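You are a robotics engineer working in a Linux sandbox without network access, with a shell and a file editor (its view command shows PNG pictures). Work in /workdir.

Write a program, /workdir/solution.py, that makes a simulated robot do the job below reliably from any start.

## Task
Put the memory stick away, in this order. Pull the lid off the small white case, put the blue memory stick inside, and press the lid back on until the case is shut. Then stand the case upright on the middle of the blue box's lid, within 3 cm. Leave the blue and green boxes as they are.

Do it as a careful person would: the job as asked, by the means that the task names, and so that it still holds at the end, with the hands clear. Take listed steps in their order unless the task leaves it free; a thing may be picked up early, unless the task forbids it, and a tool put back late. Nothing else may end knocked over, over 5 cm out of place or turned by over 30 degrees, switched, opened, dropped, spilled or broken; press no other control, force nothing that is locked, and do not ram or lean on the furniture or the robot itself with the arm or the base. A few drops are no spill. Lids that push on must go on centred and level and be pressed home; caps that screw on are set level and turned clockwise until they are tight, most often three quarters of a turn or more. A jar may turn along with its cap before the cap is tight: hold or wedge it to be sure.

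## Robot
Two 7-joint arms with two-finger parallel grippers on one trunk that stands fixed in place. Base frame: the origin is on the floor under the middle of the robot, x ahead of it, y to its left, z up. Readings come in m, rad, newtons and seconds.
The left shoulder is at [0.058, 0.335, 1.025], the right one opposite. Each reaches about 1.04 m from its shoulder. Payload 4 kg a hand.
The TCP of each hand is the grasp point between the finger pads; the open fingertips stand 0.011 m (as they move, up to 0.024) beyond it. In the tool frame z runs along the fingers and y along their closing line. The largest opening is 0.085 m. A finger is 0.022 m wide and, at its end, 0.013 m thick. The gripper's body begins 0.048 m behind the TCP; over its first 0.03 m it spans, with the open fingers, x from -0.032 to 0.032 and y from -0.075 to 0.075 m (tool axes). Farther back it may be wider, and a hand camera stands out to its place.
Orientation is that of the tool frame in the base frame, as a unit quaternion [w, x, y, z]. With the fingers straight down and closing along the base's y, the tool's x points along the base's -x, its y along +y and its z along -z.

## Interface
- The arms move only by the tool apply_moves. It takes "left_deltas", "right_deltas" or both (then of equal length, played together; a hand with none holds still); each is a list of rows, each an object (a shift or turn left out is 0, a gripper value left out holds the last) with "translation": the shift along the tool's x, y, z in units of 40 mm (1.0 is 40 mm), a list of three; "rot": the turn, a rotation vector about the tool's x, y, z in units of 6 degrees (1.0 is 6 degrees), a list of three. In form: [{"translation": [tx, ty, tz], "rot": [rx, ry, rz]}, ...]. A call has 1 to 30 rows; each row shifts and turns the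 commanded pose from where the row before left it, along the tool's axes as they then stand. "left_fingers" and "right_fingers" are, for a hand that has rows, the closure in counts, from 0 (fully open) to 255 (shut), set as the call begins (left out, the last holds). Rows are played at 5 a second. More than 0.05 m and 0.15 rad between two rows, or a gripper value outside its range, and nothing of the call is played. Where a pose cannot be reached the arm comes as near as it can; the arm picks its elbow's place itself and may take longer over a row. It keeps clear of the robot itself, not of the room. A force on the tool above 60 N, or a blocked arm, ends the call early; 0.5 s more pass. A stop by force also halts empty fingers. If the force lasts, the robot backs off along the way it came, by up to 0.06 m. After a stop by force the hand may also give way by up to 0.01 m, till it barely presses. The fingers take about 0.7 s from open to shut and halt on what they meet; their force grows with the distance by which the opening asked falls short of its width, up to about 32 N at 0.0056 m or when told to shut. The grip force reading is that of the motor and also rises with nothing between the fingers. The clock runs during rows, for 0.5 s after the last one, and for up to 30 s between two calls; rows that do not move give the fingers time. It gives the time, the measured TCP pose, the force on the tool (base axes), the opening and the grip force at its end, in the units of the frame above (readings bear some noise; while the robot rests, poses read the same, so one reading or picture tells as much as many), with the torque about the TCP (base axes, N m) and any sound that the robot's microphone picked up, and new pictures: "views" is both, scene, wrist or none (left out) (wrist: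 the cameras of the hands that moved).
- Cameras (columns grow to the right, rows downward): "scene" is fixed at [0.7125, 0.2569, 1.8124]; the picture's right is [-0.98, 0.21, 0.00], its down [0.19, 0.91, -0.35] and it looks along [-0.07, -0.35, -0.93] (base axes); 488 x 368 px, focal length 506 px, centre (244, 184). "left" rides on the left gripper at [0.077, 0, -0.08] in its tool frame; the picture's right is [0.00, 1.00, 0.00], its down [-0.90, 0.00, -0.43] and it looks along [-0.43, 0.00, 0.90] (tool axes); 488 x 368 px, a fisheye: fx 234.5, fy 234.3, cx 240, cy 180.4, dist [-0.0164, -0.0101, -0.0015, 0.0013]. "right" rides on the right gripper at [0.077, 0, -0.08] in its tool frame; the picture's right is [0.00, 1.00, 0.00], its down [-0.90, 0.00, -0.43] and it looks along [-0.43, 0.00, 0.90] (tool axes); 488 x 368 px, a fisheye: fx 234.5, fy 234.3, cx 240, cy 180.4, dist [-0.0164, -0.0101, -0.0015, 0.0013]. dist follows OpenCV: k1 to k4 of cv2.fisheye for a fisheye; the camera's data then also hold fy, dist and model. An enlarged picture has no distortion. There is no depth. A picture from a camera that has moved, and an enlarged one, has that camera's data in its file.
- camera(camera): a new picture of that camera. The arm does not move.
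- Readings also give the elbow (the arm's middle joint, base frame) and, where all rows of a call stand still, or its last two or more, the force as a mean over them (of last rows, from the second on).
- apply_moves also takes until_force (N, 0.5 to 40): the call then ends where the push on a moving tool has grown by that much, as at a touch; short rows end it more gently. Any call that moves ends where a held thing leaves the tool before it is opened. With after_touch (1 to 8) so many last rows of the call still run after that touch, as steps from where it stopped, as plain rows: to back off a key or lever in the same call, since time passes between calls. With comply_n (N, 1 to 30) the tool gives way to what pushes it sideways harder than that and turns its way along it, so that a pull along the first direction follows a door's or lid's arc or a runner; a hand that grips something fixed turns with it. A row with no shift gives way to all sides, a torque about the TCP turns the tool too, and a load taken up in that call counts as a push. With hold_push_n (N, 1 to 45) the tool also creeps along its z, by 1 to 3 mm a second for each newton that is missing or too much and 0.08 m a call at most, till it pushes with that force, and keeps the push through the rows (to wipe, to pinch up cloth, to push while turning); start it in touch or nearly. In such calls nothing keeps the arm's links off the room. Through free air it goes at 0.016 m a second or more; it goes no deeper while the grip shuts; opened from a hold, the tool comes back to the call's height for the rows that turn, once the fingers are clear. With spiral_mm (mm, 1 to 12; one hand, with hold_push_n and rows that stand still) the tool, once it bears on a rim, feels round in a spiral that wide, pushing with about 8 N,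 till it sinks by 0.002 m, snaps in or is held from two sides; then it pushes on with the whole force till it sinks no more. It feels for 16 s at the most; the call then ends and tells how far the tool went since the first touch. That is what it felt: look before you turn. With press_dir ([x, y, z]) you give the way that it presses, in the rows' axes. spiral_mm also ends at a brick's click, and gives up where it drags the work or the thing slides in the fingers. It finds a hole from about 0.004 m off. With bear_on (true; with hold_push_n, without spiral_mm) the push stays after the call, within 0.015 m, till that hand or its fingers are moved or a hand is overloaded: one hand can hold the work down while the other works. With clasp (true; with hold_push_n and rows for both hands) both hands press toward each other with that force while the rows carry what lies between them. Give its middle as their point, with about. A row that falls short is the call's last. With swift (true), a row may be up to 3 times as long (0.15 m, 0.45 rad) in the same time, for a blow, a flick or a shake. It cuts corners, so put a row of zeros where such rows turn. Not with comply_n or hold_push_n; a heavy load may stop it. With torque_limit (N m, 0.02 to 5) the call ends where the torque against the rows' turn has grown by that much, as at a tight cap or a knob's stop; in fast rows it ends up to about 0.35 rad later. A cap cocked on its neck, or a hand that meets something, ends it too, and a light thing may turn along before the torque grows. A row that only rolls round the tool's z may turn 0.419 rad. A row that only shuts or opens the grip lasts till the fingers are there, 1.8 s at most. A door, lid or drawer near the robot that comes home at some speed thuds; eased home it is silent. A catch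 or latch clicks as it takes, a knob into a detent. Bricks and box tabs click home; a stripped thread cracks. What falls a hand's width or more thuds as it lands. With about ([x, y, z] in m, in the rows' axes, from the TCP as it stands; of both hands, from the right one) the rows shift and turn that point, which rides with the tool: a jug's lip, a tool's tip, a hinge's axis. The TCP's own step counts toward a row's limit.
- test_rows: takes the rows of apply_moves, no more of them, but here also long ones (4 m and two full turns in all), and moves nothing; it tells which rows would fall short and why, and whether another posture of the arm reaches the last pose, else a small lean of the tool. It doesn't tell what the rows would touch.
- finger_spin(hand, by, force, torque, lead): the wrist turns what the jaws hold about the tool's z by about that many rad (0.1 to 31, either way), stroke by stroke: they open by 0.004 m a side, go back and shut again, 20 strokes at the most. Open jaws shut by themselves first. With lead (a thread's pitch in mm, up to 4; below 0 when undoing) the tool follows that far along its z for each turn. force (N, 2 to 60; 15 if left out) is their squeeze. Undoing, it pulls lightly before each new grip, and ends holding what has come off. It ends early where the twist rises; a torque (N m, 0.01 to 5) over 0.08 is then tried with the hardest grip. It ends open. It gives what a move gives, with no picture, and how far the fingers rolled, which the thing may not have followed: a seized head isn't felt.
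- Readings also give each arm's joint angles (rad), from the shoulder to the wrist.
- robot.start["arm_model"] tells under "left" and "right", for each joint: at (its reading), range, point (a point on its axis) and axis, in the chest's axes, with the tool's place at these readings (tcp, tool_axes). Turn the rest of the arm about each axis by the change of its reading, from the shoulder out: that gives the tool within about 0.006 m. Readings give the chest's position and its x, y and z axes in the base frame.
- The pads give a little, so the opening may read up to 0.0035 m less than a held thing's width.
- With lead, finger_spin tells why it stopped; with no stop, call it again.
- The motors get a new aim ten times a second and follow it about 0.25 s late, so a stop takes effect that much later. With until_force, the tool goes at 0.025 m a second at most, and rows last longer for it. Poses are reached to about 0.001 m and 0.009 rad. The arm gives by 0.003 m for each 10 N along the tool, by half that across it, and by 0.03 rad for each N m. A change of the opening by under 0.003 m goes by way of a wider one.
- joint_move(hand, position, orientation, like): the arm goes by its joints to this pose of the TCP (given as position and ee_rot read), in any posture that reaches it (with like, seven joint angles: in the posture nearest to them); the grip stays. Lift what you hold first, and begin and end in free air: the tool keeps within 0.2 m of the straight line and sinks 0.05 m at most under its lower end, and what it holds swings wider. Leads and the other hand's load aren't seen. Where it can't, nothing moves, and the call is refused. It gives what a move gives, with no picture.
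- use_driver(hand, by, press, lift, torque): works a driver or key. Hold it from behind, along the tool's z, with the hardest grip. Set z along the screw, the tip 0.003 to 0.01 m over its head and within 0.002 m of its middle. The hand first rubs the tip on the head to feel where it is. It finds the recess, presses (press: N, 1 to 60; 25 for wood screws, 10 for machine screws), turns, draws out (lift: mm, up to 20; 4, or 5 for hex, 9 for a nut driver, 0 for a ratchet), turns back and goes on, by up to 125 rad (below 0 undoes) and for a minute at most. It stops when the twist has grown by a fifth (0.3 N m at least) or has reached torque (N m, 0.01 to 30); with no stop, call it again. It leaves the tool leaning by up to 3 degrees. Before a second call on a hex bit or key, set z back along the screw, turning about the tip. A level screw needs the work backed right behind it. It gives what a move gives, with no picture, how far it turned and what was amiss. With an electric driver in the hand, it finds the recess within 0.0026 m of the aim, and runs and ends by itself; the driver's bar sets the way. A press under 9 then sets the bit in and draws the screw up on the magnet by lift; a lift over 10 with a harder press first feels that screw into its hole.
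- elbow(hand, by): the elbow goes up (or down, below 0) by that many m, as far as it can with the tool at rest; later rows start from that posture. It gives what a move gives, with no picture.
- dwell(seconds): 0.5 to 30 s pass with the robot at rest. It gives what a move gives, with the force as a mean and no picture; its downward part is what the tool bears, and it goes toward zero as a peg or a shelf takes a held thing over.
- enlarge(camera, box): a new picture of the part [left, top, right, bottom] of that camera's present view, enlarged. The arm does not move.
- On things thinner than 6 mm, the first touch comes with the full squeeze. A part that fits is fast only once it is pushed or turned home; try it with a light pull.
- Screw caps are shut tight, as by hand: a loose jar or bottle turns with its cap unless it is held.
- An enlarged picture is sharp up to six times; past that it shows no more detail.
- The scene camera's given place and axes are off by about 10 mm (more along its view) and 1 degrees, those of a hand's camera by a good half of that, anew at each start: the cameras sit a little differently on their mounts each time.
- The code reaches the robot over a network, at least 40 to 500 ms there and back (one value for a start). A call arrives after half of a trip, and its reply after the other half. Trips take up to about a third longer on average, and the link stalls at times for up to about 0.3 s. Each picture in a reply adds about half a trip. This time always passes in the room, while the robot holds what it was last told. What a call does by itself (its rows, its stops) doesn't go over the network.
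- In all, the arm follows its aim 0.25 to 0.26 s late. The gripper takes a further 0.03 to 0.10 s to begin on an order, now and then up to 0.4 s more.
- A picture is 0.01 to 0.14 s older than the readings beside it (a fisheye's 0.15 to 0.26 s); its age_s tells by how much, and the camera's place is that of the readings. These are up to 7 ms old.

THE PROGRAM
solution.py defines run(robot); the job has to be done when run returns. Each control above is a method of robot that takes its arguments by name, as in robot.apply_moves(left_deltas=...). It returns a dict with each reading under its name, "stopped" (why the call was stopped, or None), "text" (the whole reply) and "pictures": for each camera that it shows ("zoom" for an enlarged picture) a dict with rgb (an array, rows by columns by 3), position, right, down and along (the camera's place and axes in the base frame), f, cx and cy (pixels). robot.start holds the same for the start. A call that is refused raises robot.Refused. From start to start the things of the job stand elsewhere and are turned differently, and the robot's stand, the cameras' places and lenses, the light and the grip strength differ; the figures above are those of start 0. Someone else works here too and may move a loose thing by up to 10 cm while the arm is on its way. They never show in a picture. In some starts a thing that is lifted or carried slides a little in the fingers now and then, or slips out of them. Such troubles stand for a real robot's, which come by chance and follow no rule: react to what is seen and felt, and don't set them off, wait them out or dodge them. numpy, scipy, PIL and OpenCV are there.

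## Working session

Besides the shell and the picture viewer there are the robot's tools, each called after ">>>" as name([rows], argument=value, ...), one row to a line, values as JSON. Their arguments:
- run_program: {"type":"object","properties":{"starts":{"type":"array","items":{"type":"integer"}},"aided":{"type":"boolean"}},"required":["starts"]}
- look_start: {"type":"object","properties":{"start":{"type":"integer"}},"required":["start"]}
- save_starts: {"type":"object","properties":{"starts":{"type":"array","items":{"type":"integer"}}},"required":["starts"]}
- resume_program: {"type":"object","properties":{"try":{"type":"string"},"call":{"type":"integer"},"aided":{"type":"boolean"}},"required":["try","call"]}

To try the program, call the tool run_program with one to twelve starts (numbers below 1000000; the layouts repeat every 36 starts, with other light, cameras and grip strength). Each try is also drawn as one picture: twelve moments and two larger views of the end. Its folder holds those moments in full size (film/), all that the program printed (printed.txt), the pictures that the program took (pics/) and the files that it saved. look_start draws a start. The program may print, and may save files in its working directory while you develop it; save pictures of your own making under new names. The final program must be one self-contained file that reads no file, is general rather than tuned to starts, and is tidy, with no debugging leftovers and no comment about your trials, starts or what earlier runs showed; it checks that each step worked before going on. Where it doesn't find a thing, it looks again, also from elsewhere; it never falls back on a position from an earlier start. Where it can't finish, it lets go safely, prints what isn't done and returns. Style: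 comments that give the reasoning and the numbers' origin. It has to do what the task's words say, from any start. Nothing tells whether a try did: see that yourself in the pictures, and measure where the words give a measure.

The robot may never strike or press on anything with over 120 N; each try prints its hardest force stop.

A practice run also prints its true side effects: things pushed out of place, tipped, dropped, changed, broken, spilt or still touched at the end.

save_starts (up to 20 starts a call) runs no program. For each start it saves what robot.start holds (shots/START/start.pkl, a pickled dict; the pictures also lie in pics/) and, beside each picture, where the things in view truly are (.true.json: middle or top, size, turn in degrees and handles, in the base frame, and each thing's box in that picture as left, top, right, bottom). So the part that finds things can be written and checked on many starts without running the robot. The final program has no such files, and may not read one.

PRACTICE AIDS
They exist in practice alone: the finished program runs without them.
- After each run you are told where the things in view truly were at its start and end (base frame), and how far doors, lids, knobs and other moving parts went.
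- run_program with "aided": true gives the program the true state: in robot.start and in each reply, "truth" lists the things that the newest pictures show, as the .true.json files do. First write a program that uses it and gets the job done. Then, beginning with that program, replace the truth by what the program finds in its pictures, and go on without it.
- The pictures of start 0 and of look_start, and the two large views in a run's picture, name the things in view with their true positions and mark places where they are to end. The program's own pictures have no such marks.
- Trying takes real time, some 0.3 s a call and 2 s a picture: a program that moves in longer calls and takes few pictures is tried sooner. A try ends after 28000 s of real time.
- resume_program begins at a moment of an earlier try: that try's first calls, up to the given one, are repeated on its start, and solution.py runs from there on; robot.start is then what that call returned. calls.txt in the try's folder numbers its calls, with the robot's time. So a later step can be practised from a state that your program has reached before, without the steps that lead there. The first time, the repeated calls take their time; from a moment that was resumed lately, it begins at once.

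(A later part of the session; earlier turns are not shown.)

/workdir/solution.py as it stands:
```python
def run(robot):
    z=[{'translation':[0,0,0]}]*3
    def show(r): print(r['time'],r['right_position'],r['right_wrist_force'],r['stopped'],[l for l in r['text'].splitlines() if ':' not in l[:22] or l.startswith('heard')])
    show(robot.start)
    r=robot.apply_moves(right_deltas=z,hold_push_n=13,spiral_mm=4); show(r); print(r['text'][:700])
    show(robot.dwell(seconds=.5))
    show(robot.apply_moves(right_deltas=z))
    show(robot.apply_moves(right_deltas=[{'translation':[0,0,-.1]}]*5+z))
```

```bash
cd /workdir; ls; cat build.sh; wc -l src/*.py; cat src/a_head.py; cat src/d_arm.py
```

```text
build.sh
dev
pics
runs
shots
solution.py
src
start0
#!/bin/sh
# ./build.sh [extra files appended for development]
cd /workdir && cat src/a_head.py src/b_geom.py src/c_eyes.py src/d_arm.py src/e_hands.py src/f_job.py "$@" > solution.py && python -c "import ast;ast.parse(open('/workdir/solution.py').read())"
   20 src/a_head.py
  155 src/b_geom.py
  550 src/c_eyes.py
  177 src/d_arm.py
  422 src/e_hands.py
  270 src/f_job.py
 1594 total
"""Put the memory stick into the white case, shut the case and stand it on the blue box.

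The left hand holds the case from the side, on the table, at a spot that both arms reach.
The right hand pulls the lid off and lays it down, lowers the stick in, and presses the lid
back on. The left hand then stands the case on the blue box. Every grasp follows a fresh
look, and every step is checked by sight, touch or sound.

Lengths are in metres, angles in radians, forces in newtons. A pose is a 4x4 matrix in the
base frame.
"""
import collections
import functools
import itertools
import re

import cv2
import numpy as np
from scipy.linalg import block_diag
from scipy.spatial.transform import Rotation


# ---------------------------------------------------------------------------- the arms
ROW_SHIFT, ROW_TURN = 0.040, np.radians(6)  # the units of a row
WIDE_OPEN = 0.085
WRIST_TO_TCP = 0.310                        # from the arm model: joint 6 to the TCP
ARM_SPAN = (0.29, 0.715)                    # shoulder to wrist: links of 0.42 and 0.31 m, elbow bent
HOME_JOINTS = [-0.44, 0.23, 0.05, 1.57, -0.82, 1.27, 1.57]      # either arm at rest, elbow up
TWIST_LIMIT = np.radians(160)               # joint 7 ends at 175 degrees


class Link:
    """Passes calls on to the robot and listens to every reply: the lid pops off and snaps home."""

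    def __init__(self, robot):
        self.robot, self.start = robot, robot.start
        self.latched = True

    def __getattr__(self, control):
        def call(**arguments):
            reply = getattr(self.robot, control)(**arguments)
            heard = ' '.join(re.findall('^heard.*', reply['text'], re.MULTILINE))
            for sound in re.findall('pop|snap', heard):
                self.latched = sound == 'snap'
            return reply
        return call


class Arm:
    """One arm: what it last read, what it was last told, and what it holds."""

    def __init__(self, robot, side):
        self.robot, self.side = robot, side
        self.inward = -1 if side == 'left' else 1       # the sense of y, and of a turn, toward the other arm
        self.shoulder = np.array([0.058, -0.335 * self.inward, 1.025])
        # At rest the hand is high up at its own side, with its camera on the table's middle.
        # Any nearer, the elbow would stand right over the shoulder, where joints 1 and 3 spin.
        self.home = pointing((0.56, -0.34 * self.inward, 1.15), np.radians(50 * self.inward), np.radians(45))
        self.grip = None                    # how the fingers hold a thing, if they do
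        self.load = None                    # that thing's name, once it is lifted
        self.read(robot.start)
        self.aim = self.pose                # rows count from the commanded pose

    def read(self, reply):
        w, x, y, z = reply[self.side + '_ee_rot']
        self.pose = pose(reply[self.side + '_position'], Rotation.from_quat([x, y, z, w]).as_rotvec())
        self.opening = reply[self.side + '_opening']
        self.elbow = np.array(reply[self.side + '_elbow'])
        self.joints = np.array(reply[self.side + '_joint angles'])

    @staticmethod
    def rows(start, poses):
        steps = [inverse(A) @ B for A, B in zip([start] + poses, poses)]
        return [{'translation': (S[:3, 3] / ROW_SHIFT).tolist(), 'rot': (turn_of(S) / ROW_TURN).tolist()}
                for S in steps]

    def play(self, poses, opening=None, **options):
        """Play one row per pose. Returns why the arm stopped early, or None."""
        if opening is not None:
            options[self.side + '_fingers'] = int(round(255 * max(0, 1 - opening / WIDE_OPEN)))
        for first in range(0, len(poses), 30):
            part = poses[first:first + 30]
            reply = self.robot.apply_moves(**{self.side + '_deltas': self.rows(self.aim, part)}, **options)
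            self.read(reply)
            self.aim = part[-1]
            stop = reply['stopped'] or ('out of reach' if 'out of reach' in reply['text'] else None)
            if stop:
                self.wait()
                self.aim = self.pose
                return stop
        return None

    def wait(self, seconds=0.5):
        self.read(self.robot.dwell(seconds=seconds))

    def follow(self, path, step=0.035, **options):
        """Go along the poses in free air and come to rest; a stop is a setback."""
        poses = divided(self.aim, path, step, min(0.13, 5 * step))
        stop = self.play(poses + poses[-1:] * 2, **options)
        if stop:
            raise Setback(f'the {self.side} arm stopped: {stop}')

    def feel(self, target, force, step=0.001):
        """Creep toward the target until the push grows by `force`. Tells whether it did."""
        stop = self.play(divided(self.aim, [target], step, 0.02) + [target], until_force=force)
        if stop and 'as much as was asked' not in stop:
            raise Setback(f'the {self.side} arm stopped: {stop}')
        return bool(stop)

    def toward(self, T):
        """The aim that brings the tool to T nearby, allowing for how far it now misses its aim."""
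        return T @ inverse(self.pose) @ self.aim

    def held(self):
        """The pose of the thing between the pads."""
        return self.pose @ inverse(self.grip.pose)

    def fingers(self, opening):
        self.play([self.aim] * 2, opening)

    def raise_elbow(self):
        """The elbow drifts from move to move, and the range of the hand's twist with it."""
        self.read(self.robot.elbow(hand=self.side, by=0.4))

    def wound_up(self):
        """Whether the shoulder or the wrist has turned over at its straight posture, or is about to."""
        return self.joints[1] < 0 or self.joints[5] < np.radians(15) or abs(self.joints[4]) > np.radians(110)

    def unwind(self):
        """Rise by feel to home's height and go there by the joints, into its usual posture."""
        above = moved(self.aim, max(0, (self.home - self.aim)[2, 3]) * UP)
        self.play(between(self.aim, above, 0.01, 1), until_force=4)
        if self.pose[2, 3] < self.home[2, 3] - 0.05:
            raise Setback(f'the {self.side} arm cannot get clear')
        x, y, z, w = Rotation.from_matrix(self.home[:3, :3]).as_quat()
        self.read(self.robot.joint_move(hand=self.side, position=self.home[:3, 3].tolist(),
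                                        orientation=[w, x, y, z], like=HOME_JOINTS))
        self.aim = self.home

    def can_follow(self, path):
        rows = self.rows(self.aim, path)
        return 'fall short' not in self.robot.test_rows(**{self.side + '_deltas': rows})['text']

    def angles(self, T):
        """Split a tool pose into a twist about the vertical and a lean from straight down.

        The twist counts from the way the arm reaches. It is what joint 7 has to turn, so a
        path along which it changes evenly never crosses that joint's end.
        """
        axis = np.cross(-UP, T[:3, 2])
        lean = axis / max(np.linalg.norm(axis), 1e-9) * np.arccos(np.clip(-T[2, 2], -1, 1))
        azimuth = bearing((pose(turn=-lean) @ T)[:3, 0])
        outward = bearing(T[:3, 3] - self.shoulder)
        twist = wrapped(azimuth - outward)
        return twist, outward + twist, placed(standing((0, 0, 0), -azimuth), lean)

    def spare_reach(self, T):
        """How far inside the arm's span the pose lies; below 0 if it is out of reach."""
        span = np.linalg.norm(placed(T, (0, 0, -WRIST_TO_TCP)) - self.shoulder)
        spare = min(span - ARM_SPAN[0], ARM_SPAN[1] - span)
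        return -1.0 if spare > -0.02 and abs(self.angles(T)[0]) > TWIST_LIMIT else spare

    def strain(self, T):
        """Level fingers come easily only if they point inward; else the elbow has to cross over."""
        return 1.5 * np.hypot(*T[:2, 2]) * max(0, 0.3 - self.inward * self.angles(T)[0])

    def routes(self, goal):
        """Paths to the goal, the lowest first, so that a thing that slips does not fall far.

        The hand turns about its TCP or, where that swings the wrist out of reach, about the wrist.
        """
        start = self.aim
        (_, azimuth0, lean0), (_, azimuth1, lean1) = self.angles(start), self.angles(goal)

        def at(pivot, position, twisted, leaned):
            T = standing(position, azimuth0 + twisted * (azimuth1 - azimuth0))
            T = T @ pose(turn=lean0 + leaned * (lean1 - lean0)) @ pose(turn=(np.pi, 0, 0))
            return moved(T, pivot * T[:3, 2] * (1, 1, 0))

        s = np.linspace(0, 1, 13)
        early, late = np.minimum(2 * s, 1), np.maximum(2 * s - 1, 0)
        # Twisting sweeps least room while the fingers point down.
        twist, lean = (early, late) if np.linalg.norm(lean0) < np.linalg.norm(lean1) else (late, early)
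        timings = [(s, s, s), (s, twist, lean), (late, early, early), (early, late, late)]
        heights = min(start[2, 3], goal[2, 3]) + np.array([0, 2, 4, 7, 10, 14, 18, 22, 26, 30]) / 100
        for pivot, height, timing in itertools.product((0, WRIST_TO_TCP), heights, timings):
            a, b = (np.append(backed(T, pivot)[:2, 3], max(T[2, 3], height)) for T in (start, goal))
            path = [at(pivot, a + gone * (b - a), twisted, leaned) for gone, twisted, leaned in zip(*timing)]
            yield path[:1] + path + path[-1:] + [goal]      # a pause keeps the corners from being cut

    def boxes(self):
        """The hand and the forearm as obstacles for the other arm."""
        wrist = placed(self.pose, (0, 0, -WRIST_TO_TCP))
        along = self.elbow - wrist
        forearm = pointing(wrist, bearing(along), -np.arcsin(along[2] / np.linalg.norm(along)))
        return [(self.pose, box) for box in hand_boxes(self.opening)] + [
            (forearm, np.array([(-0.05, -0.05, 0), (0.05, 0.05, np.linalg.norm(along))]))]
```

```bash
cd /workdir; cat src/f_job.py
```

```text
# ---------------------------------------------------------------------------- the job
ATTEMPTS = 12
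PRESS = 13                                  # the lid snaps home at 11 N and slides in the pads from 15 N
LID_GRIPS = top_grips(0, LID_SEAT + 0.001, 0.041)[:2]       # on the shut case, to go with STEADY


def turned(arm, grip, point, T=pose()):
    """A pose at a point, at every turn about the vertical; first where the fingers point a little inward."""
    poses = [standing(point, yaw) @ T for yaw in np.radians(np.arange(0, 360, 15))]
    return sorted(poses, key=lambda S: abs(arm.angles(S @ grip.pose)[0] - 0.6 * arm.inward))


class Job(Hands):
    """The steps of the job. After a setback they are taken up from what the cameras show."""

    def __init__(self, robot):
        super().__init__(robot)
        self.opened = False                 # the lid may have been off
        self.filled = False                 # the stick was seen inside the case
        self.shut = False                   # and the lid was pressed home over it

    def work(self):
        self.survey()
        if 'shut case' in self.at and not self.shut:
            self.open_case()
        if 'open case' in self.at:
            self.fill_case()
            self.close_case()
        self.deliver()

    def undone(self):
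        steps = ['put the stick into the case'] * (not self.filled) + ['shut the case'] * (not self.shut)
        return ', '.join(steps + ['stand the case on the blue box'])

    # ---- what is where
    def survey(self):
        if not self.link.latched:
            self.opened, self.shut = True, False
        self.find('blue box')
        if self.eyes.table_outline is None:
            self.eyes.find_table()
            self.eyes.find_button()
        if not self.eyes.locate('green box', CAMERAS, every=True):      # it bears the blue one
            self.at['green box'] = moved(self.at['blue box'], -SIZE['green box'][2] * UP)
        if self.find('shut case', *['open case'] * self.opened) == 'open case':
            self.shut = False
            self.find('lid')
        else:
            self.at.pop('lid', None)
        if not self.opened:
            self.find('stick')
        elif not self.shut and not self.eyes.locate('stick', CAMERAS, every=True):
            self.at.pop('stick', None)

    # ---- holding the case
    def steadying(self, name, T, margin, play):
        """The STEADY grip that suits the case at T and leaves its top to the right hand, or None.

        The left arm is at ease with its fingers 0.9 rad inward, give or take the `play`.
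        """
        if upright(T) and T[2, 3] < self.eyes.table + 0.01:
            for grip, lid_grip in zip(STEADY, LID_GRIPS):
                if (abs(self.left.angles(T @ grip.pose)[0] + 0.9) < play
                        and self.right.spare_reach(backed(T @ lid_grip.pose, STANDOFF)) > margin
                        and self.suits(self.left, T, grip, margin, name)
                        and self.suits(self.right, T, lid_grip, margin, name)):
                    return grip
        return None

    def settle(self, name):
        """Shift the case, if need be, to where both hands reach it. Returns its STEADY grip."""
        for _ in range(4):
            grip = self.steadying(name, self.at[name], 0.012, 0.55)
            if grip:
                return grip
            places = self.places(name, self.at[name])
            spots = (T for margin, play in ((0.03, 0.3), (0.02, 0.42))
                     for T in places if self.steadying(name, T, margin, play))
            spots = list(itertools.islice(spots, 60))
            loose = sorted({'stick', 'lid'} & set(self.at), key=lambda thing: -self.at[thing][1, 3])
            if spots or not loose:
                self.shift(name, spots)
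            else:                           # what lies in the left hand's way goes to the right
                self.shift(loose[0], self.places(loose[0], pose((0.6, -0.3, 0)), RESTS[loose[0]][:2]))
        raise Setback(f'the {name} does not stay where it was put')

    def steady(self, name):
        """Hold the case on the table with the left hand."""
        if not any(self.left.grip or self.grasp(self.left, name, self.settle(name)) for _ in range(4)):
            raise Setback(f'the {name} does not stay where it was seen')

    def get_bearings(self, arm, name):
        """A close look from another side than the grasp's shows how the hand's camera sits."""
        if self.look_from(arm, middle(name, self.at[name]), 60, 0.24):
            self.see(name, (arm.side, 'scene', self.other(arm).side), every=True)

    def tap(self, arm, force=2.5):
        """Come down on the lid's middle with shut fingertips. Returns the height where they stop."""
        tips = top('shut case', self.at['shut case']) + fingertip(0) * UP
        T = pointing(tips, bearing(arm.pose[:3, 0]))
        arm.follow([arm.toward(moved(T, 0.014 * UP))], 0.01, opening=0)
        if not arm.feel(arm.toward(moved(T, -0.02 * UP)), 2.5):
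            raise Setback('the lid is not where it was seen')
        height = arm.pose[2, 3] - fingertip(0)
        if force > 2.5:
            arm.feel(moved(arm.aim, -0.02 * UP), force)
        arm.follow([moved(T, 0.014 * UP)], 0.005)
        return height

    # ---- the steps
    def open_case(self):
        arm = self.right
        if not self.opened:
            self.park(self.left)
            self.get_bearings(self.left, 'shut case')
        self.steady('shut case')
        grip = max(LID_GRIPS, key=lambda grip: grip.pose[:3, 0] @ self.left.grip.pose[:3, 2])
        if not self.opened:
            self.get_bearings(arm, 'shut case')
            self.travel(arm, backed(self.at['shut case'] @ grip.pose, STANDOFF), ajar(grip))
            self.see('shut case', ('right', 'left', 'scene'), every=True)
            if self.link.latched:           # a loose lid would stand too high to measure by
                self.eyes.touched_table(self.tap(arm) - SIZE['shut case'][2])
            self.opened = True
        if not self.grasp(arm, 'shut case', grip):
            raise Setback('the case moved in the left hand')
        # The lid comes off at about 6 N, within 10 mm; 2 mm a row keep the jerk small.
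        arm.load, arm.grip = 'lid', Grip(moved(arm.grip.pose, -LID_SEAT * UP), grip.width)
        self.at['open case'] = self.at.pop('shut case')
        arm.follow([moved(arm.aim, 0.022 * UP)], 0.002)
        self.link.latched = False
        self.put(arm, self.to_table('lid', self.places('lid', arm.held())))
        self.see('open case', CAMERAS[::-1])

    def over_opening(self, arm, grip):
        """The stick hanging in the case's middle by its held end, the pads 4 mm above the rim."""
        if grip.width > 0.03:               # held lengthwise
            return []
        hand, pads = hand_skin(round(ajar(grip) * 1000))
        hand = placed(grip.pose, hand)
        hang = pose(turn=(0, -np.sign(hand[:pads, 0].mean()) * QUARTER, 0)) @ pose(-middle('stick', pose()))
        hand = placed(hang, hand)
        lowest = hand[np.hypot(hand[:, 0], hand[:, 1]) < 0.045, 2].min()    # of what is over the case
        return turned(arm, grip, top('open case', self.at['open case']) + (0.004 - lowest) * UP, hang)

    def look_inside(self):
        """Look straight down into the case: the camera is tilted 25 degrees from the fingers."""
        for arm in (self.right, self.left):
            if not arm.grip and self.look_from(arm, top('open case', self.at['open case']), 65, 0.19):
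                self.see('open case', (arm.side, 'scene'))
                self.filled = self.eyes.stick_inside(arm.side)
                return self.filled
        raise Setback('no hand can look into the case')

    def fill_case(self):
        if not self.left.grip:
            self.settle('open case')
        if 'stick' not in self.at and self.look_inside():
            return
        self.filled = False
        self.find('stick')
        # Its lower end hangs 35 mm deep at the goal, so it waits 50 mm higher, and more in case it slides.
        errand = Errand('stick', self.over_opening, 'open case', rise=0.05 + SAG)
        arm = self.fetch(errand)
        tool = self.carry(arm, errand) @ arm.grip.pose
        arm.follow([arm.toward(moved(tool, errand.rise * UP))], 0.005)
        if arm.feel(arm.toward(tool), 3, 0.003) and arm.pose[2, 3] > tool[2, 3] + 0.015:
            raise Setback('the stick met the rim')
        self.release(arm)
        if not self.look_inside():
            raise Setback('the stick is not in the case')

    def on_rim(self, arm, grip):
        """The lid's two poses on the case, for a grip across it that is straight enough to press with."""
        seat = moved(self.at['open case'], LID_SEAT * UP)
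        suitable = -grip.pose[2, 2] > np.cos(np.radians(15)) and grip.width < 0.05
        return [seat, seat @ half_turn('lid')] if suitable else []

    def held_out(self, arm, grip):
        """The lid's top toward the other hand, the camera uppermost, and both hands above the case."""
        rolls = [pose(turn=(-arm.inward * QUARTER, 0, 0)) @ pose(turn=k * QUARTER * UP) for k in range(4)]
        facing = max(rolls, key=lambda T: (T @ grip.pose)[2, 0])
        return [moved(facing, AHEAD + (x, 0, z)) for z in (0.18, 0.25) for x in (0, -0.05)]

    def turn_lid_over(self):
        """No one grip can turn an upturned lid all the way, so each hand turns it half of it."""
        self.let_go()
        errand = Errand('lid', self.held_out)
        giver = self.fetch(errand)
        self.carry(giver, errand)
        self.take_over(self.other(giver))
        on_the_right = self.places('lid', moved(self.at['open case'], (0, -0.1, 0)))
        self.put(self.other(giver), self.to_table('lid', on_the_right))
        if not upright(self.at['lid']):
            raise Setback('the lid still lies upside down')

    def close_case(self):
        self.find('lid')
        if not upright(self.at['lid']):
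            self.turn_lid_over()
        self.steady('open case')
        # The lid waits beside the case, where it hides nothing of the rim.
        errand = Errand('lid', self.on_rim, 'open case', rise=0.02, aside=0.06)
        arm = self.fetch(errand)
        for _ in range(3):
            tool = self.carry(arm, errand) @ arm.grip.pose
            arm.follow([moved(tool, errand.rise * UP)], 0.012)
            arm.feel(arm.toward(moved(tool, 0.009 * UP)), 3, 0.003)
            arm.feel(arm.toward(moved(tool, -0.008 * UP)), 3)
            # In its seat the lid bears 1 to 3 mm high, on the rim 5 mm; from there it feels its way in.
            if arm.pose[2, 3] < tool[2, 3] + 0.0042:
                arm.feel(moved(arm.aim, -0.02 * UP), PRESS)
            else:
                arm.play([arm.aim] * 3, hold_push_n=PRESS, spiral_mm=4)
            if self.link.latched:
                break
            arm.follow([moved(tool, errand.rise * UP)], 0.004)
        else:
            raise Setback('the lid does not find its seat')
        self.at['shut case'] = self.at.pop('open case')
        self.release(arm)
        self.see('shut case', (arm.side, self.other(arm).side, 'scene'))
        self.tap(arm, 20)
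        if self.tap(arm) > self.eyes.table + SIZE['shut case'][2] + 0.002:      # on the rim: 4 mm or more
            raise Setback('the lid stands too high')
        self.shut = True
        self.release(arm)

    def mind_lid(self):
        """If the case slides in the fingers, the pads can push its lid off."""
        if not self.link.latched:
            raise Setback('the lid has come loose')

    def on_box(self, arm, grip):
        self.mind_lid()
        return turned(arm, grip, top('blue box', self.at['blue box']))

    def delivered(self):
        """Whether the case stands on the box's middle; 2 of the 3 cm, as the cameras may be off."""
        case = self.at['shut case']
        return upright(case) and distance(case, pose(top('blue box', self.at['blue box']))) < 0.02

    def deliver(self):
        errand = Errand('shut case', self.on_box, 'blue box', rise=0.016 + SAG)
        if self.left.grip:
            self.lift(self.left, 'shut case')
            self.put(self.left, errand)
        elif not self.delivered():
            self.put(self.fetch(errand), errand)
        self.let_go()
        self.see('blue box', CAMERAS, every=True)
        self.see('shut case', CAMERAS, every=True)
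        self.mind_lid()
        if not self.delivered():
            raise Setback('the case does not stand on the middle of the box')


def run(robot):
    job = Job(robot)
    for _ in range(ATTEMPTS):
        try:
            job.work()
            print('Done: the stick is in the shut case, which stands on the blue box.')
            return
        except job.troubles as trouble:
            print(f'Setback: {trouble}.')
            job.let_go()
    print(f'Not done: {job.undone()}.')
```

```bash
cd /workdir; cat src/e_hands.py
```

```text
# ---------------------------------------------------------------------------- grips
# The tool's pose in a thing's frame, and the thing's width between the pads.
Grip = collections.namedtuple('Grip', 'pose width')


def side_grips(pitch, height, back):
    """Grips on the case's body from its four sides, the two across its width first."""
    length, width, _ = SIZE['open case']
    return [Grip(standing((0, 0, 0), yaw) @ pointing((-back, 0, height), 0, np.radians(pitch)), across)
            for yaw, across in ((0, width), (np.pi, width), (QUARTER, length), (-QUARTER, length))]


def top_grips(x, z, width, yaws=(0, np.pi), rest=pose(), leans=(0, 20, -20, 35, 55)):
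    """Grips from above at x, straight ones first, with the pads' lowest corner at z.

    Leaning farther toward its camera, the hand would see a flat thing nearly edge on.
    """
    grips = []
    for lean, yaw in itertools.product(np.radians(leans), yaws):
        T = pointing((0, 0, 0), yaw, QUARTER - lean)
        tip = np.array([x, 0, z + 0.011 * abs(np.sin(lean))])
        grips.append(Grip(inverse(rest) @ moved(T, tip - placed(T, fingertip(width) * UP)), width))
    return grips


def stick_grips(rest, width):
    """Near an end, with the camera at that end, which is uppermost when the stick hangs; then lengthwise."""
    return (top_grips(-0.021, 0.001, width, [np.pi], rest) + top_grips(0.010, 0.001, width, [0], rest)
            + top_grips(0, 0.001, 0.058, ENDS, rest))


def rolled(grips):
    return [Grip(grip.pose @ pose(turn=np.pi * UP), grip.width) for grip in grips]


def ajar(grip):
    """An opening with 14 mm to spare on each side."""
    return min(grip.width + 0.028, WIDE_OPEN)


# The hand's housing is 53 mm thick at 80 mm behind the TCP. At 17 degrees it clears the table
# by 9 mm and the fingers stay below the lid; at 30 degrees it also clears the stick and the lid.
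STEADY = side_grips(17, 0.036, 0.012)[:2]
BODY_GRIPS = side_grips(30, 0.030, 0.018) + side_grips(17, 0.036, 0.012)
UNDERHAND = side_grips(0, 0.036, 0.012) + side_grips(-30, 0.045, 0.018)
TUMBLED = UNDERHAND + rolled(BODY_GRIPS + UNDERHAND)        # for a case on its side or head
ENDS = (QUARTER, -QUARTER)                  # a grip on the two ends suits what lies alongside the boxes
GRIPS = {'shut case': BODY_GRIPS + TUMBLED + top_grips(0, 0.055, 0.041),
         'open case': BODY_GRIPS + TUMBLED + top_grips(0, 0.051, 0.034),
         'lid': [grip for rest in RESTS['lid'] for grip in top_grips(0, 0.001, 0.041, rest=rest)
                 + top_grips(0, 0.001, 0.058, ENDS, rest)],
         'stick': stick_grips(pose(), 0.018)
         + [grip for rest in (RESTS['stick'][1], RESTS['stick'][1] @ pose(0.009 * UP, (np.pi, 0, 0)))
            for grip in stick_grips(rest, 0.009)]
         + [grip for rest in RESTS['stick'][2:]
            for grip in top_grips(middle('stick', rest)[0], 0.040, 0.018, rest=rest)]}

# ---------------------------------------------------------------------------- handling things
# A thing to be moved. goals(arm, grip) lists poses for it, the best first. They may lie on
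# or in a target, which is looked at again while the thing waits `rise` above and `aside`.
Errand = collections.namedtuple('Errand', 'name goals target rise aside', defaults=(None, 0.016, 0.0))

MARGINS = (0.02, 0.008, 0.002)              # room round the hand: ample, enough, the least
SAG = 0.02                                  # the case can slide that far before its lid meets the pads
STANDOFF = 0.07                             # from here the open fingers are clear of any thing


class Hands:
    """Picks things up, carries them and sets them down, clear of everything else."""

    def __init__(self, robot):
        self.troubles = (Setback, robot.Refused)
        self.link = Link(robot)
        self.left, self.right = Arm(self.link, 'left'), Arm(self.link, 'right')
        self.eyes = Eyes(self.link, {'left': self.left, 'right': self.right})
        self.at = self.eyes.at
        self.barred = []                    # (arm, pose) that the arm was not able to get to

    def other(self, arm):
        return self.right if arm is self.left else self.left

    # ---- room
    def things(self, *without):
        return [(T, thing_box(name)) for name, T in self.at.items() if name not in without]

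    def clear(self, arm, T, opening, margin, *without):
        """Whether the hand can be at T. The other hand counts only if it cannot be sent home."""
        points, pads = hand_skin(round(opening * 1000))
        heights = points @ T[2, :3] + T[2, 3] - self.eyes.table
        # A load may have slid up between the pads; then they touch down first and it drops a little.
        if heights[:pads].min() < (-0.006 if arm.load else -0.001) or heights[pads:].min() < 0.005:
            return False
        if arm.spare_reach(T) < 0.01:
            return False
        if any(arm is owner and distance(T, S) < 0.03 and angle(T, S) < 0.15 for owner, S in self.barred):
            return False
        points, other = placed(T, points), self.other(arm)
        points[:pads, 2] += MARGINS[2]      # the pads may come right down to a box's top, as to the table
        return gap(points, self.things(*without) + (other.boxes() if other.grip else [])) > margin

    def suits(self, arm, T, grip, margin, *without):
        """Whether the hand can hold a thing at T, and come and go along its fingers."""
        return all(self.clear(arm, backed(T @ grip.pose, by), opening, margin, *without)
                   for by, opening in ((0, grip.width), (STANDOFF, ajar(grip)), (0, ajar(grip))))

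    def places(self, name, near, rests=(pose(),)):
        """Poses for a thing on the table, nearest to a pose first, but rather not by the edge or crowded.

        No loose thing reaches farther than 0.036 m from its middle, so 0.05 m is the least room.
        """
        found, others, heading = [], self.things(name), bearing(near[:3, 1]) - QUARTER
        for x, y in itertools.product(np.arange(0.36, 0.76, 0.025), np.arange(-0.3, 0.31, 0.025)):
            point = np.array([x, y, self.eyes.table])
            inland, room = self.eyes.inland(point), gap(point[None], others)
            if min(inland, room) > 0.05:
                cost = np.hypot(*(point - near[:3, 3])[:2])
                cost += 2 * max(0, 0.11 - inland) + 5 * max(0, 0.075 - room)
                for turn in np.radians(np.arange(-180, 180, 22.5)):
                    turning = 0.05 * abs(np.sin(turn)) + 0.001 * abs(turn)      # a half turn looks the same
                    found.append((cost + turning, standing(point, heading + turn)))
        return [T @ rest for rest in rests for _, T in sorted(found, key=lambda place: place[0])]

    def to_table(self, name, places):
        """An errand to one of these places. They follow what is learnt of the table's height."""
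        table = self.eyes.table
        return Errand(name, lambda arm, grip: [moved(T, (self.eyes.table - table) * UP) for T in places])

    # ---- planning
    def goal(self, arm, grip, errand, margins):
        """The first goal that the arm can serve with this grip, at the widest margin, or None."""
        without = (errand.name, errand.target) if errand.target in WHITE else (errand.name,)
        return next((T for margin, T in itertools.product(margins, errand.goals(arm, grip))
                     if self.suits(arm, T, grip, margin, *without)), None)

    def plan(self, errand, start):
        """A free arm and a grip that suit the thing both at `start` and at a goal, or None.

        The cost weighs room, the grip's rank and the arm's ease. The left hand is the case's.
        """
        usual = self.left if errand.name.endswith('case') else self.right
        # Rather than squeeze past the hand that holds the case, that hand lets go.
        margins = list(zip(MARGINS, (0, 1, 4)))[:2 if self.left.grip else 3]
        options = [(squeeze + 0.5 * (rank // 2 + (arm is not usual)) + arm.strain(start @ grip.pose),
                    arm, grip, margin)
                   for arm in (self.left, self.right) if not arm.grip
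                   for rank, grip in enumerate(GRIPS[errand.name]) for margin, squeeze in margins]
        least, best = np.inf, None
        for cost, arm, grip, margin in sorted(options, key=lambda option: option[0]):
            if cost < least and self.suits(arm, start, grip, margin, errand.name):
                goal = self.goal(arm, grip, errand, [margin])
                if goal is not None:
                    twist = arm.angles(goal @ grip.pose)[0] - arm.angles(start @ grip.pose)[0]
                    cost += arm.strain(goal @ grip.pose) + 0.2 * abs(twist)
                    if cost < least:
                        least, best = cost, (arm, grip)
        return best

    def stopover(self, errand):
        """An errand that leaves the thing where a second grip can take it on to its goal, or None."""
        name, margin = errand.name, MARGINS[1]
        ways = list(itertools.product((self.left, self.right), GRIPS[name]))
        legs = ([(arm, grip) for arm, grip in ways if self.suits(arm, self.at[name], grip, MARGINS[2], name)],
                [(arm, grip) for arm, grip in ways if self.goal(arm, grip, errand, [margin]) is not None])
        for T in self.places(name, pose((0.55, 0, 0)), RESTS[name][:1 if name == 'stick' else 3]):
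            if all(any(self.suits(arm, T, grip, margin, name) for arm, grip in leg) for leg in legs):
                return self.to_table(name, [T])
        return None

    # ---- moving through free air
    def travel(self, arm, goal, opening=None, onward=()):
        """Go by the lowest route at the widest margin, which near its ends is what they allow."""
        if not self.other(arm).grip and goal is not arm.home:
            self.park(self.other(arm))
        if distance(arm.aim, goal) > 0.1 or angle(arm.aim, goal) > 0.5:
            if arm.wound_up() and not arm.grip and goal is not arm.home:
                self.park(arm)
            if arm.aim[2, 2] < -0.8:        # with level fingers a low elbow is the better posture
                arm.raise_elbow()
        obstacles = self.things() + self.other(arm).boxes()
        hand = hand_skin(round(max(arm.opening, opening or 0) * 1000))[0]
        load = placed(inverse(arm.grip.pose), skin(thing_box(arm.load))) if arm.load else hand[:0]

        def room(T):
            """Round hand and load, and round the load should it slide down between the pads."""
            there = placed(T, np.vstack([hand, load]))
            return np.array([min(gap(there, obstacles), there[:, 2].min() - self.eyes.table + 0.008),
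                             gap(placed(T, load) - SAG * UP, obstacles)])

        ends = [(T, room(T) - 0.002) for T in (arm.aim, goal)]

        def free(T, margin):
            near_ends = np.min([least + 0.25 * distance(T, end) for end, least in ends], axis=0)
            return (room(T) > np.minimum(margin, near_ends)).all()

        routes = (path for margin in MARGINS for path in arm.routes(goal)
                  if all(arm.spare_reach(T) > -0.01 for T in path[3:-1])
                  and all(free(T, margin) for T in divided(arm.aim, path, 0.02, 0.15)))
        for path in itertools.islice(routes, 8):
            if arm.can_follow(path + list(onward)):
                arm.follow(path, 0.025 if arm.load else 0.035, opening=opening)
                return
        self.barred.append((arm, goal))
        raise Setback(f'the {arm.side} arm finds no free way')

    def park(self, arm):
        if distance(arm.aim, arm.home) > 0.01 or angle(arm.aim, arm.home) > 0.1:
            try:
                self.travel(arm, arm.home, WIDE_OPEN)
            except self.troubles:
                arm.unwind()
            if arm.wound_up():
                arm.unwind()

    def look_from(self, arm, point, pitch, reach):
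        """Aim the hand's camera at a point from `reach` away, if there is room for that."""
        for turn in np.radians([0, 30, -30, 60, -60, 90, -90]):
            T = pointing((0, 0, 0), bearing(point - arm.shoulder) + turn, np.radians(pitch))
            T = moved(T, point - placed(T @ self.eyes.mounts[arm.side], reach * UP))
            if self.clear(arm, T, WIDE_OPEN, 0.025):
                self.travel(arm, T, WIDE_OPEN)
                return True
        return False

    # ---- looking
    def see(self, name, cameras, every=False):
        if not self.eyes.locate(name, cameras, every):
            raise Setback(f'the {name} is not to be seen')
        return self.at[name]

    def outlooks(self):
        """Change the cameras' views step by step, beginning with the hands that may be in the way."""
        yield
        self.let_go()
        yield
        for spot in ((0, 0, 0), (0.05, 0.2, 0), (-0.1, 0, 0), (0.05, -0.2, 0)):
            for arm in (self.right, self.left):
                if self.look_from(arm, AHEAD + spot, 50, 0.42):
                    yield

    def find(self, *names):
        """Find a thing, from more places if need be. Of several names, the best fitting one holds."""
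        for _ in self.outlooks():
            evidence = {name: self.eyes.locate(name, CAMERAS, every=True) for name in names}
            best = max(names, key=evidence.get)
            if evidence[best]:
                for name in set(names) - {best}:
                    self.at.pop(name, None)
                return best
        raise Setback(f'the {names[0]} is nowhere to be seen')

    # ---- taking
    def grasp(self, arm, name, grip):
        """Close in on a thing, with a look at each stage. False if it was moved on the way."""
        planned = self.at[name]
        self.travel(arm, backed(planned @ grip.pose, STANDOFF), ajar(grip), [planned @ grip.pose])
        outside = arm.aim
        self.see(name, (arm.side, 'scene', self.other(arm).side), every=name != 'stick')
        for by in (0.03, 0, 0):
            if distance(self.at[name], planned) > 0.015 or angle(self.at[name], planned) > 0.2:
                arm.follow([outside], 0.01)
                return False
            self.reach(arm, name, backed(self.at[name] @ grip.pose, by))
            self.eyes.locate(name, (arm.side, 'scene'))
        self.pinch(arm, name, grip)
        self.eyes.locate(name, (arm.side,))     # the pads have centred it
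        arm.grip = Grip(inverse(self.at[name]) @ arm.pose, grip.width)
        return True

    def reach(self, arm, name, T):
        if arm.feel(arm.toward(T), 4, 0.004):
            raise Setback(f'the {arm.side} hand touched something on its way to the {name}')

    def pinch(self, arm, name, grip):
        arm.grip = grip
        arm.fingers(0)
        if abs(arm.opening - grip.width) > 0.004:
            self.release(arm)
            raise Setback(f'the {arm.side} fingers did not close on the {name}')

    def take_over(self, arm):
        """Take the other hand's load from it in the air, with the grip that twists the wrist least."""
        giver = self.other(arm)
        name, T = giver.load, giver.held()
        grips = [grip for grip in GRIPS[name] if self.suits(arm, T, grip, MARGINS[1])]
        if not grips:
            raise Setback(f'the {arm.side} hand cannot take over the {name}')
        grip = min(grips, key=lambda grip: abs(arm.angles(T @ grip.pose)[0]) - 5 * grip.pose[2, 2] ** 2)
        self.travel(arm, backed(T @ grip.pose, STANDOFF), ajar(grip), [T @ grip.pose])
        giver.wait()
        self.weigh_up(giver)
        self.reach(arm, name, giver.held() @ grip.pose)
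        self.pinch(arm, name, grip)
        self.release(giver)
        arm.load = name

    def lift(self, arm, name):
        arm.load = name
        del self.at[name]
        arm.follow([moved(arm.aim, 0.016 * UP)], 0.006)

    def drag(self, name):
        """Draw a thing that no grip suits 60 mm toward open table, under the edge of the shut fingertips."""
        body, others = placed(self.at[name], skin(thing_box(name))), self.things(name)
        crest = np.append(middle(name, self.at[name])[:2], body[:, 2].max())
        turns = np.radians(np.arange(0, 360, 20))
        shifts = [placed(standing((0, 0, 0), turn), (0.06, 0, 0)) for turn in turns]
        room = min(gap(body, others), 0.01)
        shifts = [shift for shift in shifts if self.eyes.inland(crest + shift) > 0.05
                  and all(gap(body + share * shift, others) > room for share in (0.3, 0.6, 1))]
        shifts.sort(key=lambda shift: np.linalg.norm(crest + shift - AHEAD) - 2 * gap(body + shift, others))
        # Rolled a quarter turn, the hand is narrow enough for a lane.
        for roll, margin, shift, pitch, turn, arm in itertools.product(
                (0,) + ENDS, MARGINS, shifts[:5], np.radians([80, 60, 40]), turns, (self.right, self.left)):
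            T = pointing(crest, turn, pitch) @ pose((0.011, 0, -fingertip(0)), roll * UP)
            above = moved(T, 0.02 * UP)
            stages = (T, above, moved(T, shift / 2), moved(T, shift))
            if all(self.clear(arm, stage, 0, margin, name) for stage in stages):
                arm.fingers(0)
                self.travel(arm, above)
                if arm.feel(arm.toward(moved(T, -0.014 * UP)), 3):      # to the floor of an upturned lid
                    pressed = moved(arm.aim, -0.002 * UP)       # about 8 N, by the arm's give
                    arm.follow([pressed, moved(pressed, shift)], 0.004)
                    self.at[name] = moved(self.at[name], shift)
                arm.follow([moved(arm.aim, 0.02 * UP)], 0.005)
                self.find(name)
                return
        raise Setback(f'no hand can get at the {name}')

    def fetch(self, errand):
        """Pick a thing up in a way that suits its errand. Returns the arm that has it."""
        for _ in range(6):
            plan = self.plan(errand, self.at[errand.name])
            if plan:
                if self.grasp(plan[0], errand.name, plan[1]):
                    self.lift(plan[0], errand.name)
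                    return plan[0]
            elif self.left.grip:
                self.release(self.left)
            elif halfway := self.stopover(errand):
                self.put(self.fetch(halfway), halfway)
            else:
                self.drag(errand.name)
        raise Setback(f'no hand gets hold of the {errand.name}')

    # ---- bringing
    def weigh_up(self, arm):
        """Make sure of the load, and note how it has slid between the pads."""
        if abs(arm.opening - arm.grip.width) > 0.004:
            raise Setback(f'the {arm.load} has slipped from its grip')
        found = self.eyes.glimpse(arm.load, arm.side, arm.held())
        if found:
            arm.grip = Grip(inverse(found.pose) @ arm.pose, arm.grip.width)

    def carry(self, arm, errand):
        """Bring the load up to a goal, till a look at both changes nothing. Returns that goal."""
        self.weigh_up(arm)
        for looks in range(6):
            goal = self.goal(arm, arm.grip, errand, MARGINS)
            if goal is None and self.other(arm).grip:
                self.release(self.other(arm))
                goal = self.goal(arm, arm.grip, errand, MARGINS)
            if goal is None:
                raise Setback(f'the {arm.side} hand cannot bring the {errand.name} to its place')
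            tool = goal @ arm.grip.pose
            side = tool[:3, 1] * np.sign(tool[:3, 1] @ (arm.shoulder - tool[:3, 3]))
            standby = moved(tool, errand.rise * UP + errand.aside * side)
            if looks and distance(arm.aim, standby) < 0.006 and angle(arm.aim, standby) < 0.1:
                return goal
            self.travel(arm, standby, onward=[tool])
            self.weigh_up(arm)
            if errand.target == 'blue box':     # too near for the hand's own camera
                self.see(errand.target, ('scene', self.other(arm).side))
            elif errand.target and not self.other(arm).grip or errand.aside:
                self.see(errand.target, (arm.side, self.other(arm).side, 'scene'))
        raise Setback(f'the {errand.name} does not come to rest over its place')

    def put(self, arm, errand):
        """Carry the load to a goal, lower it till it is borne, let go and look at it."""
        goal = self.carry(arm, errand)
        if not arm.feel(arm.toward(moved(goal @ arm.grip.pose, -0.012 * UP)), 2.5, 0.0012):
            raise Setback(f'nothing bears the {errand.name}')
        self.at[errand.name] = goal
        self.release(arm)
        self.see(errand.name, (arm.side, 'scene', self.other(arm).side), every=True)

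    def shift(self, name, places):
        errand = self.to_table(name, places)
        self.put(self.fetch(errand), errand)

    # ---- letting go
    def release(self, arm):
        """Open the fingers and draw them back the way they point."""
        if arm.grip:
            arm.fingers(ajar(arm.grip))
        arm.grip = arm.load = None
        arm.play(between(arm.aim, moved(backed(arm.aim, STANDOFF), 0.008 * UP), 0.012, 1))

    def unload(self, arm):
        """Set a load down on free table or, failing that, straight below."""
        try:
            arm.follow([moved(arm.aim, 0.03 * UP)], 0.006)
            places = self.places(arm.load, arm.held(), RESTS[arm.load][:3])
            self.put(arm, self.to_table(arm.load, places))
        except self.troubles:
            if arm.load and arm.opening > 0.004:
                arm.play(between(arm.aim, moved(arm.aim, -0.3 * UP), 0.003, 1), until_force=2.5)

    def let_go(self):
        """Put down what is carried, let go of what is held, and send both hands home."""
        for arm in (self.right, self.left):
            arm.wait()
            if arm.load and arm.opening > 0.004:
                self.unload(arm)
            if arm.grip or arm.pose[2, 3] < self.eyes.table + 0.12:
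                self.release(arm)
        for arm in (self.right, self.left):
            try:
                self.park(arm)
            except self.troubles as trouble:
                print(f'Setback: {trouble}.')
```

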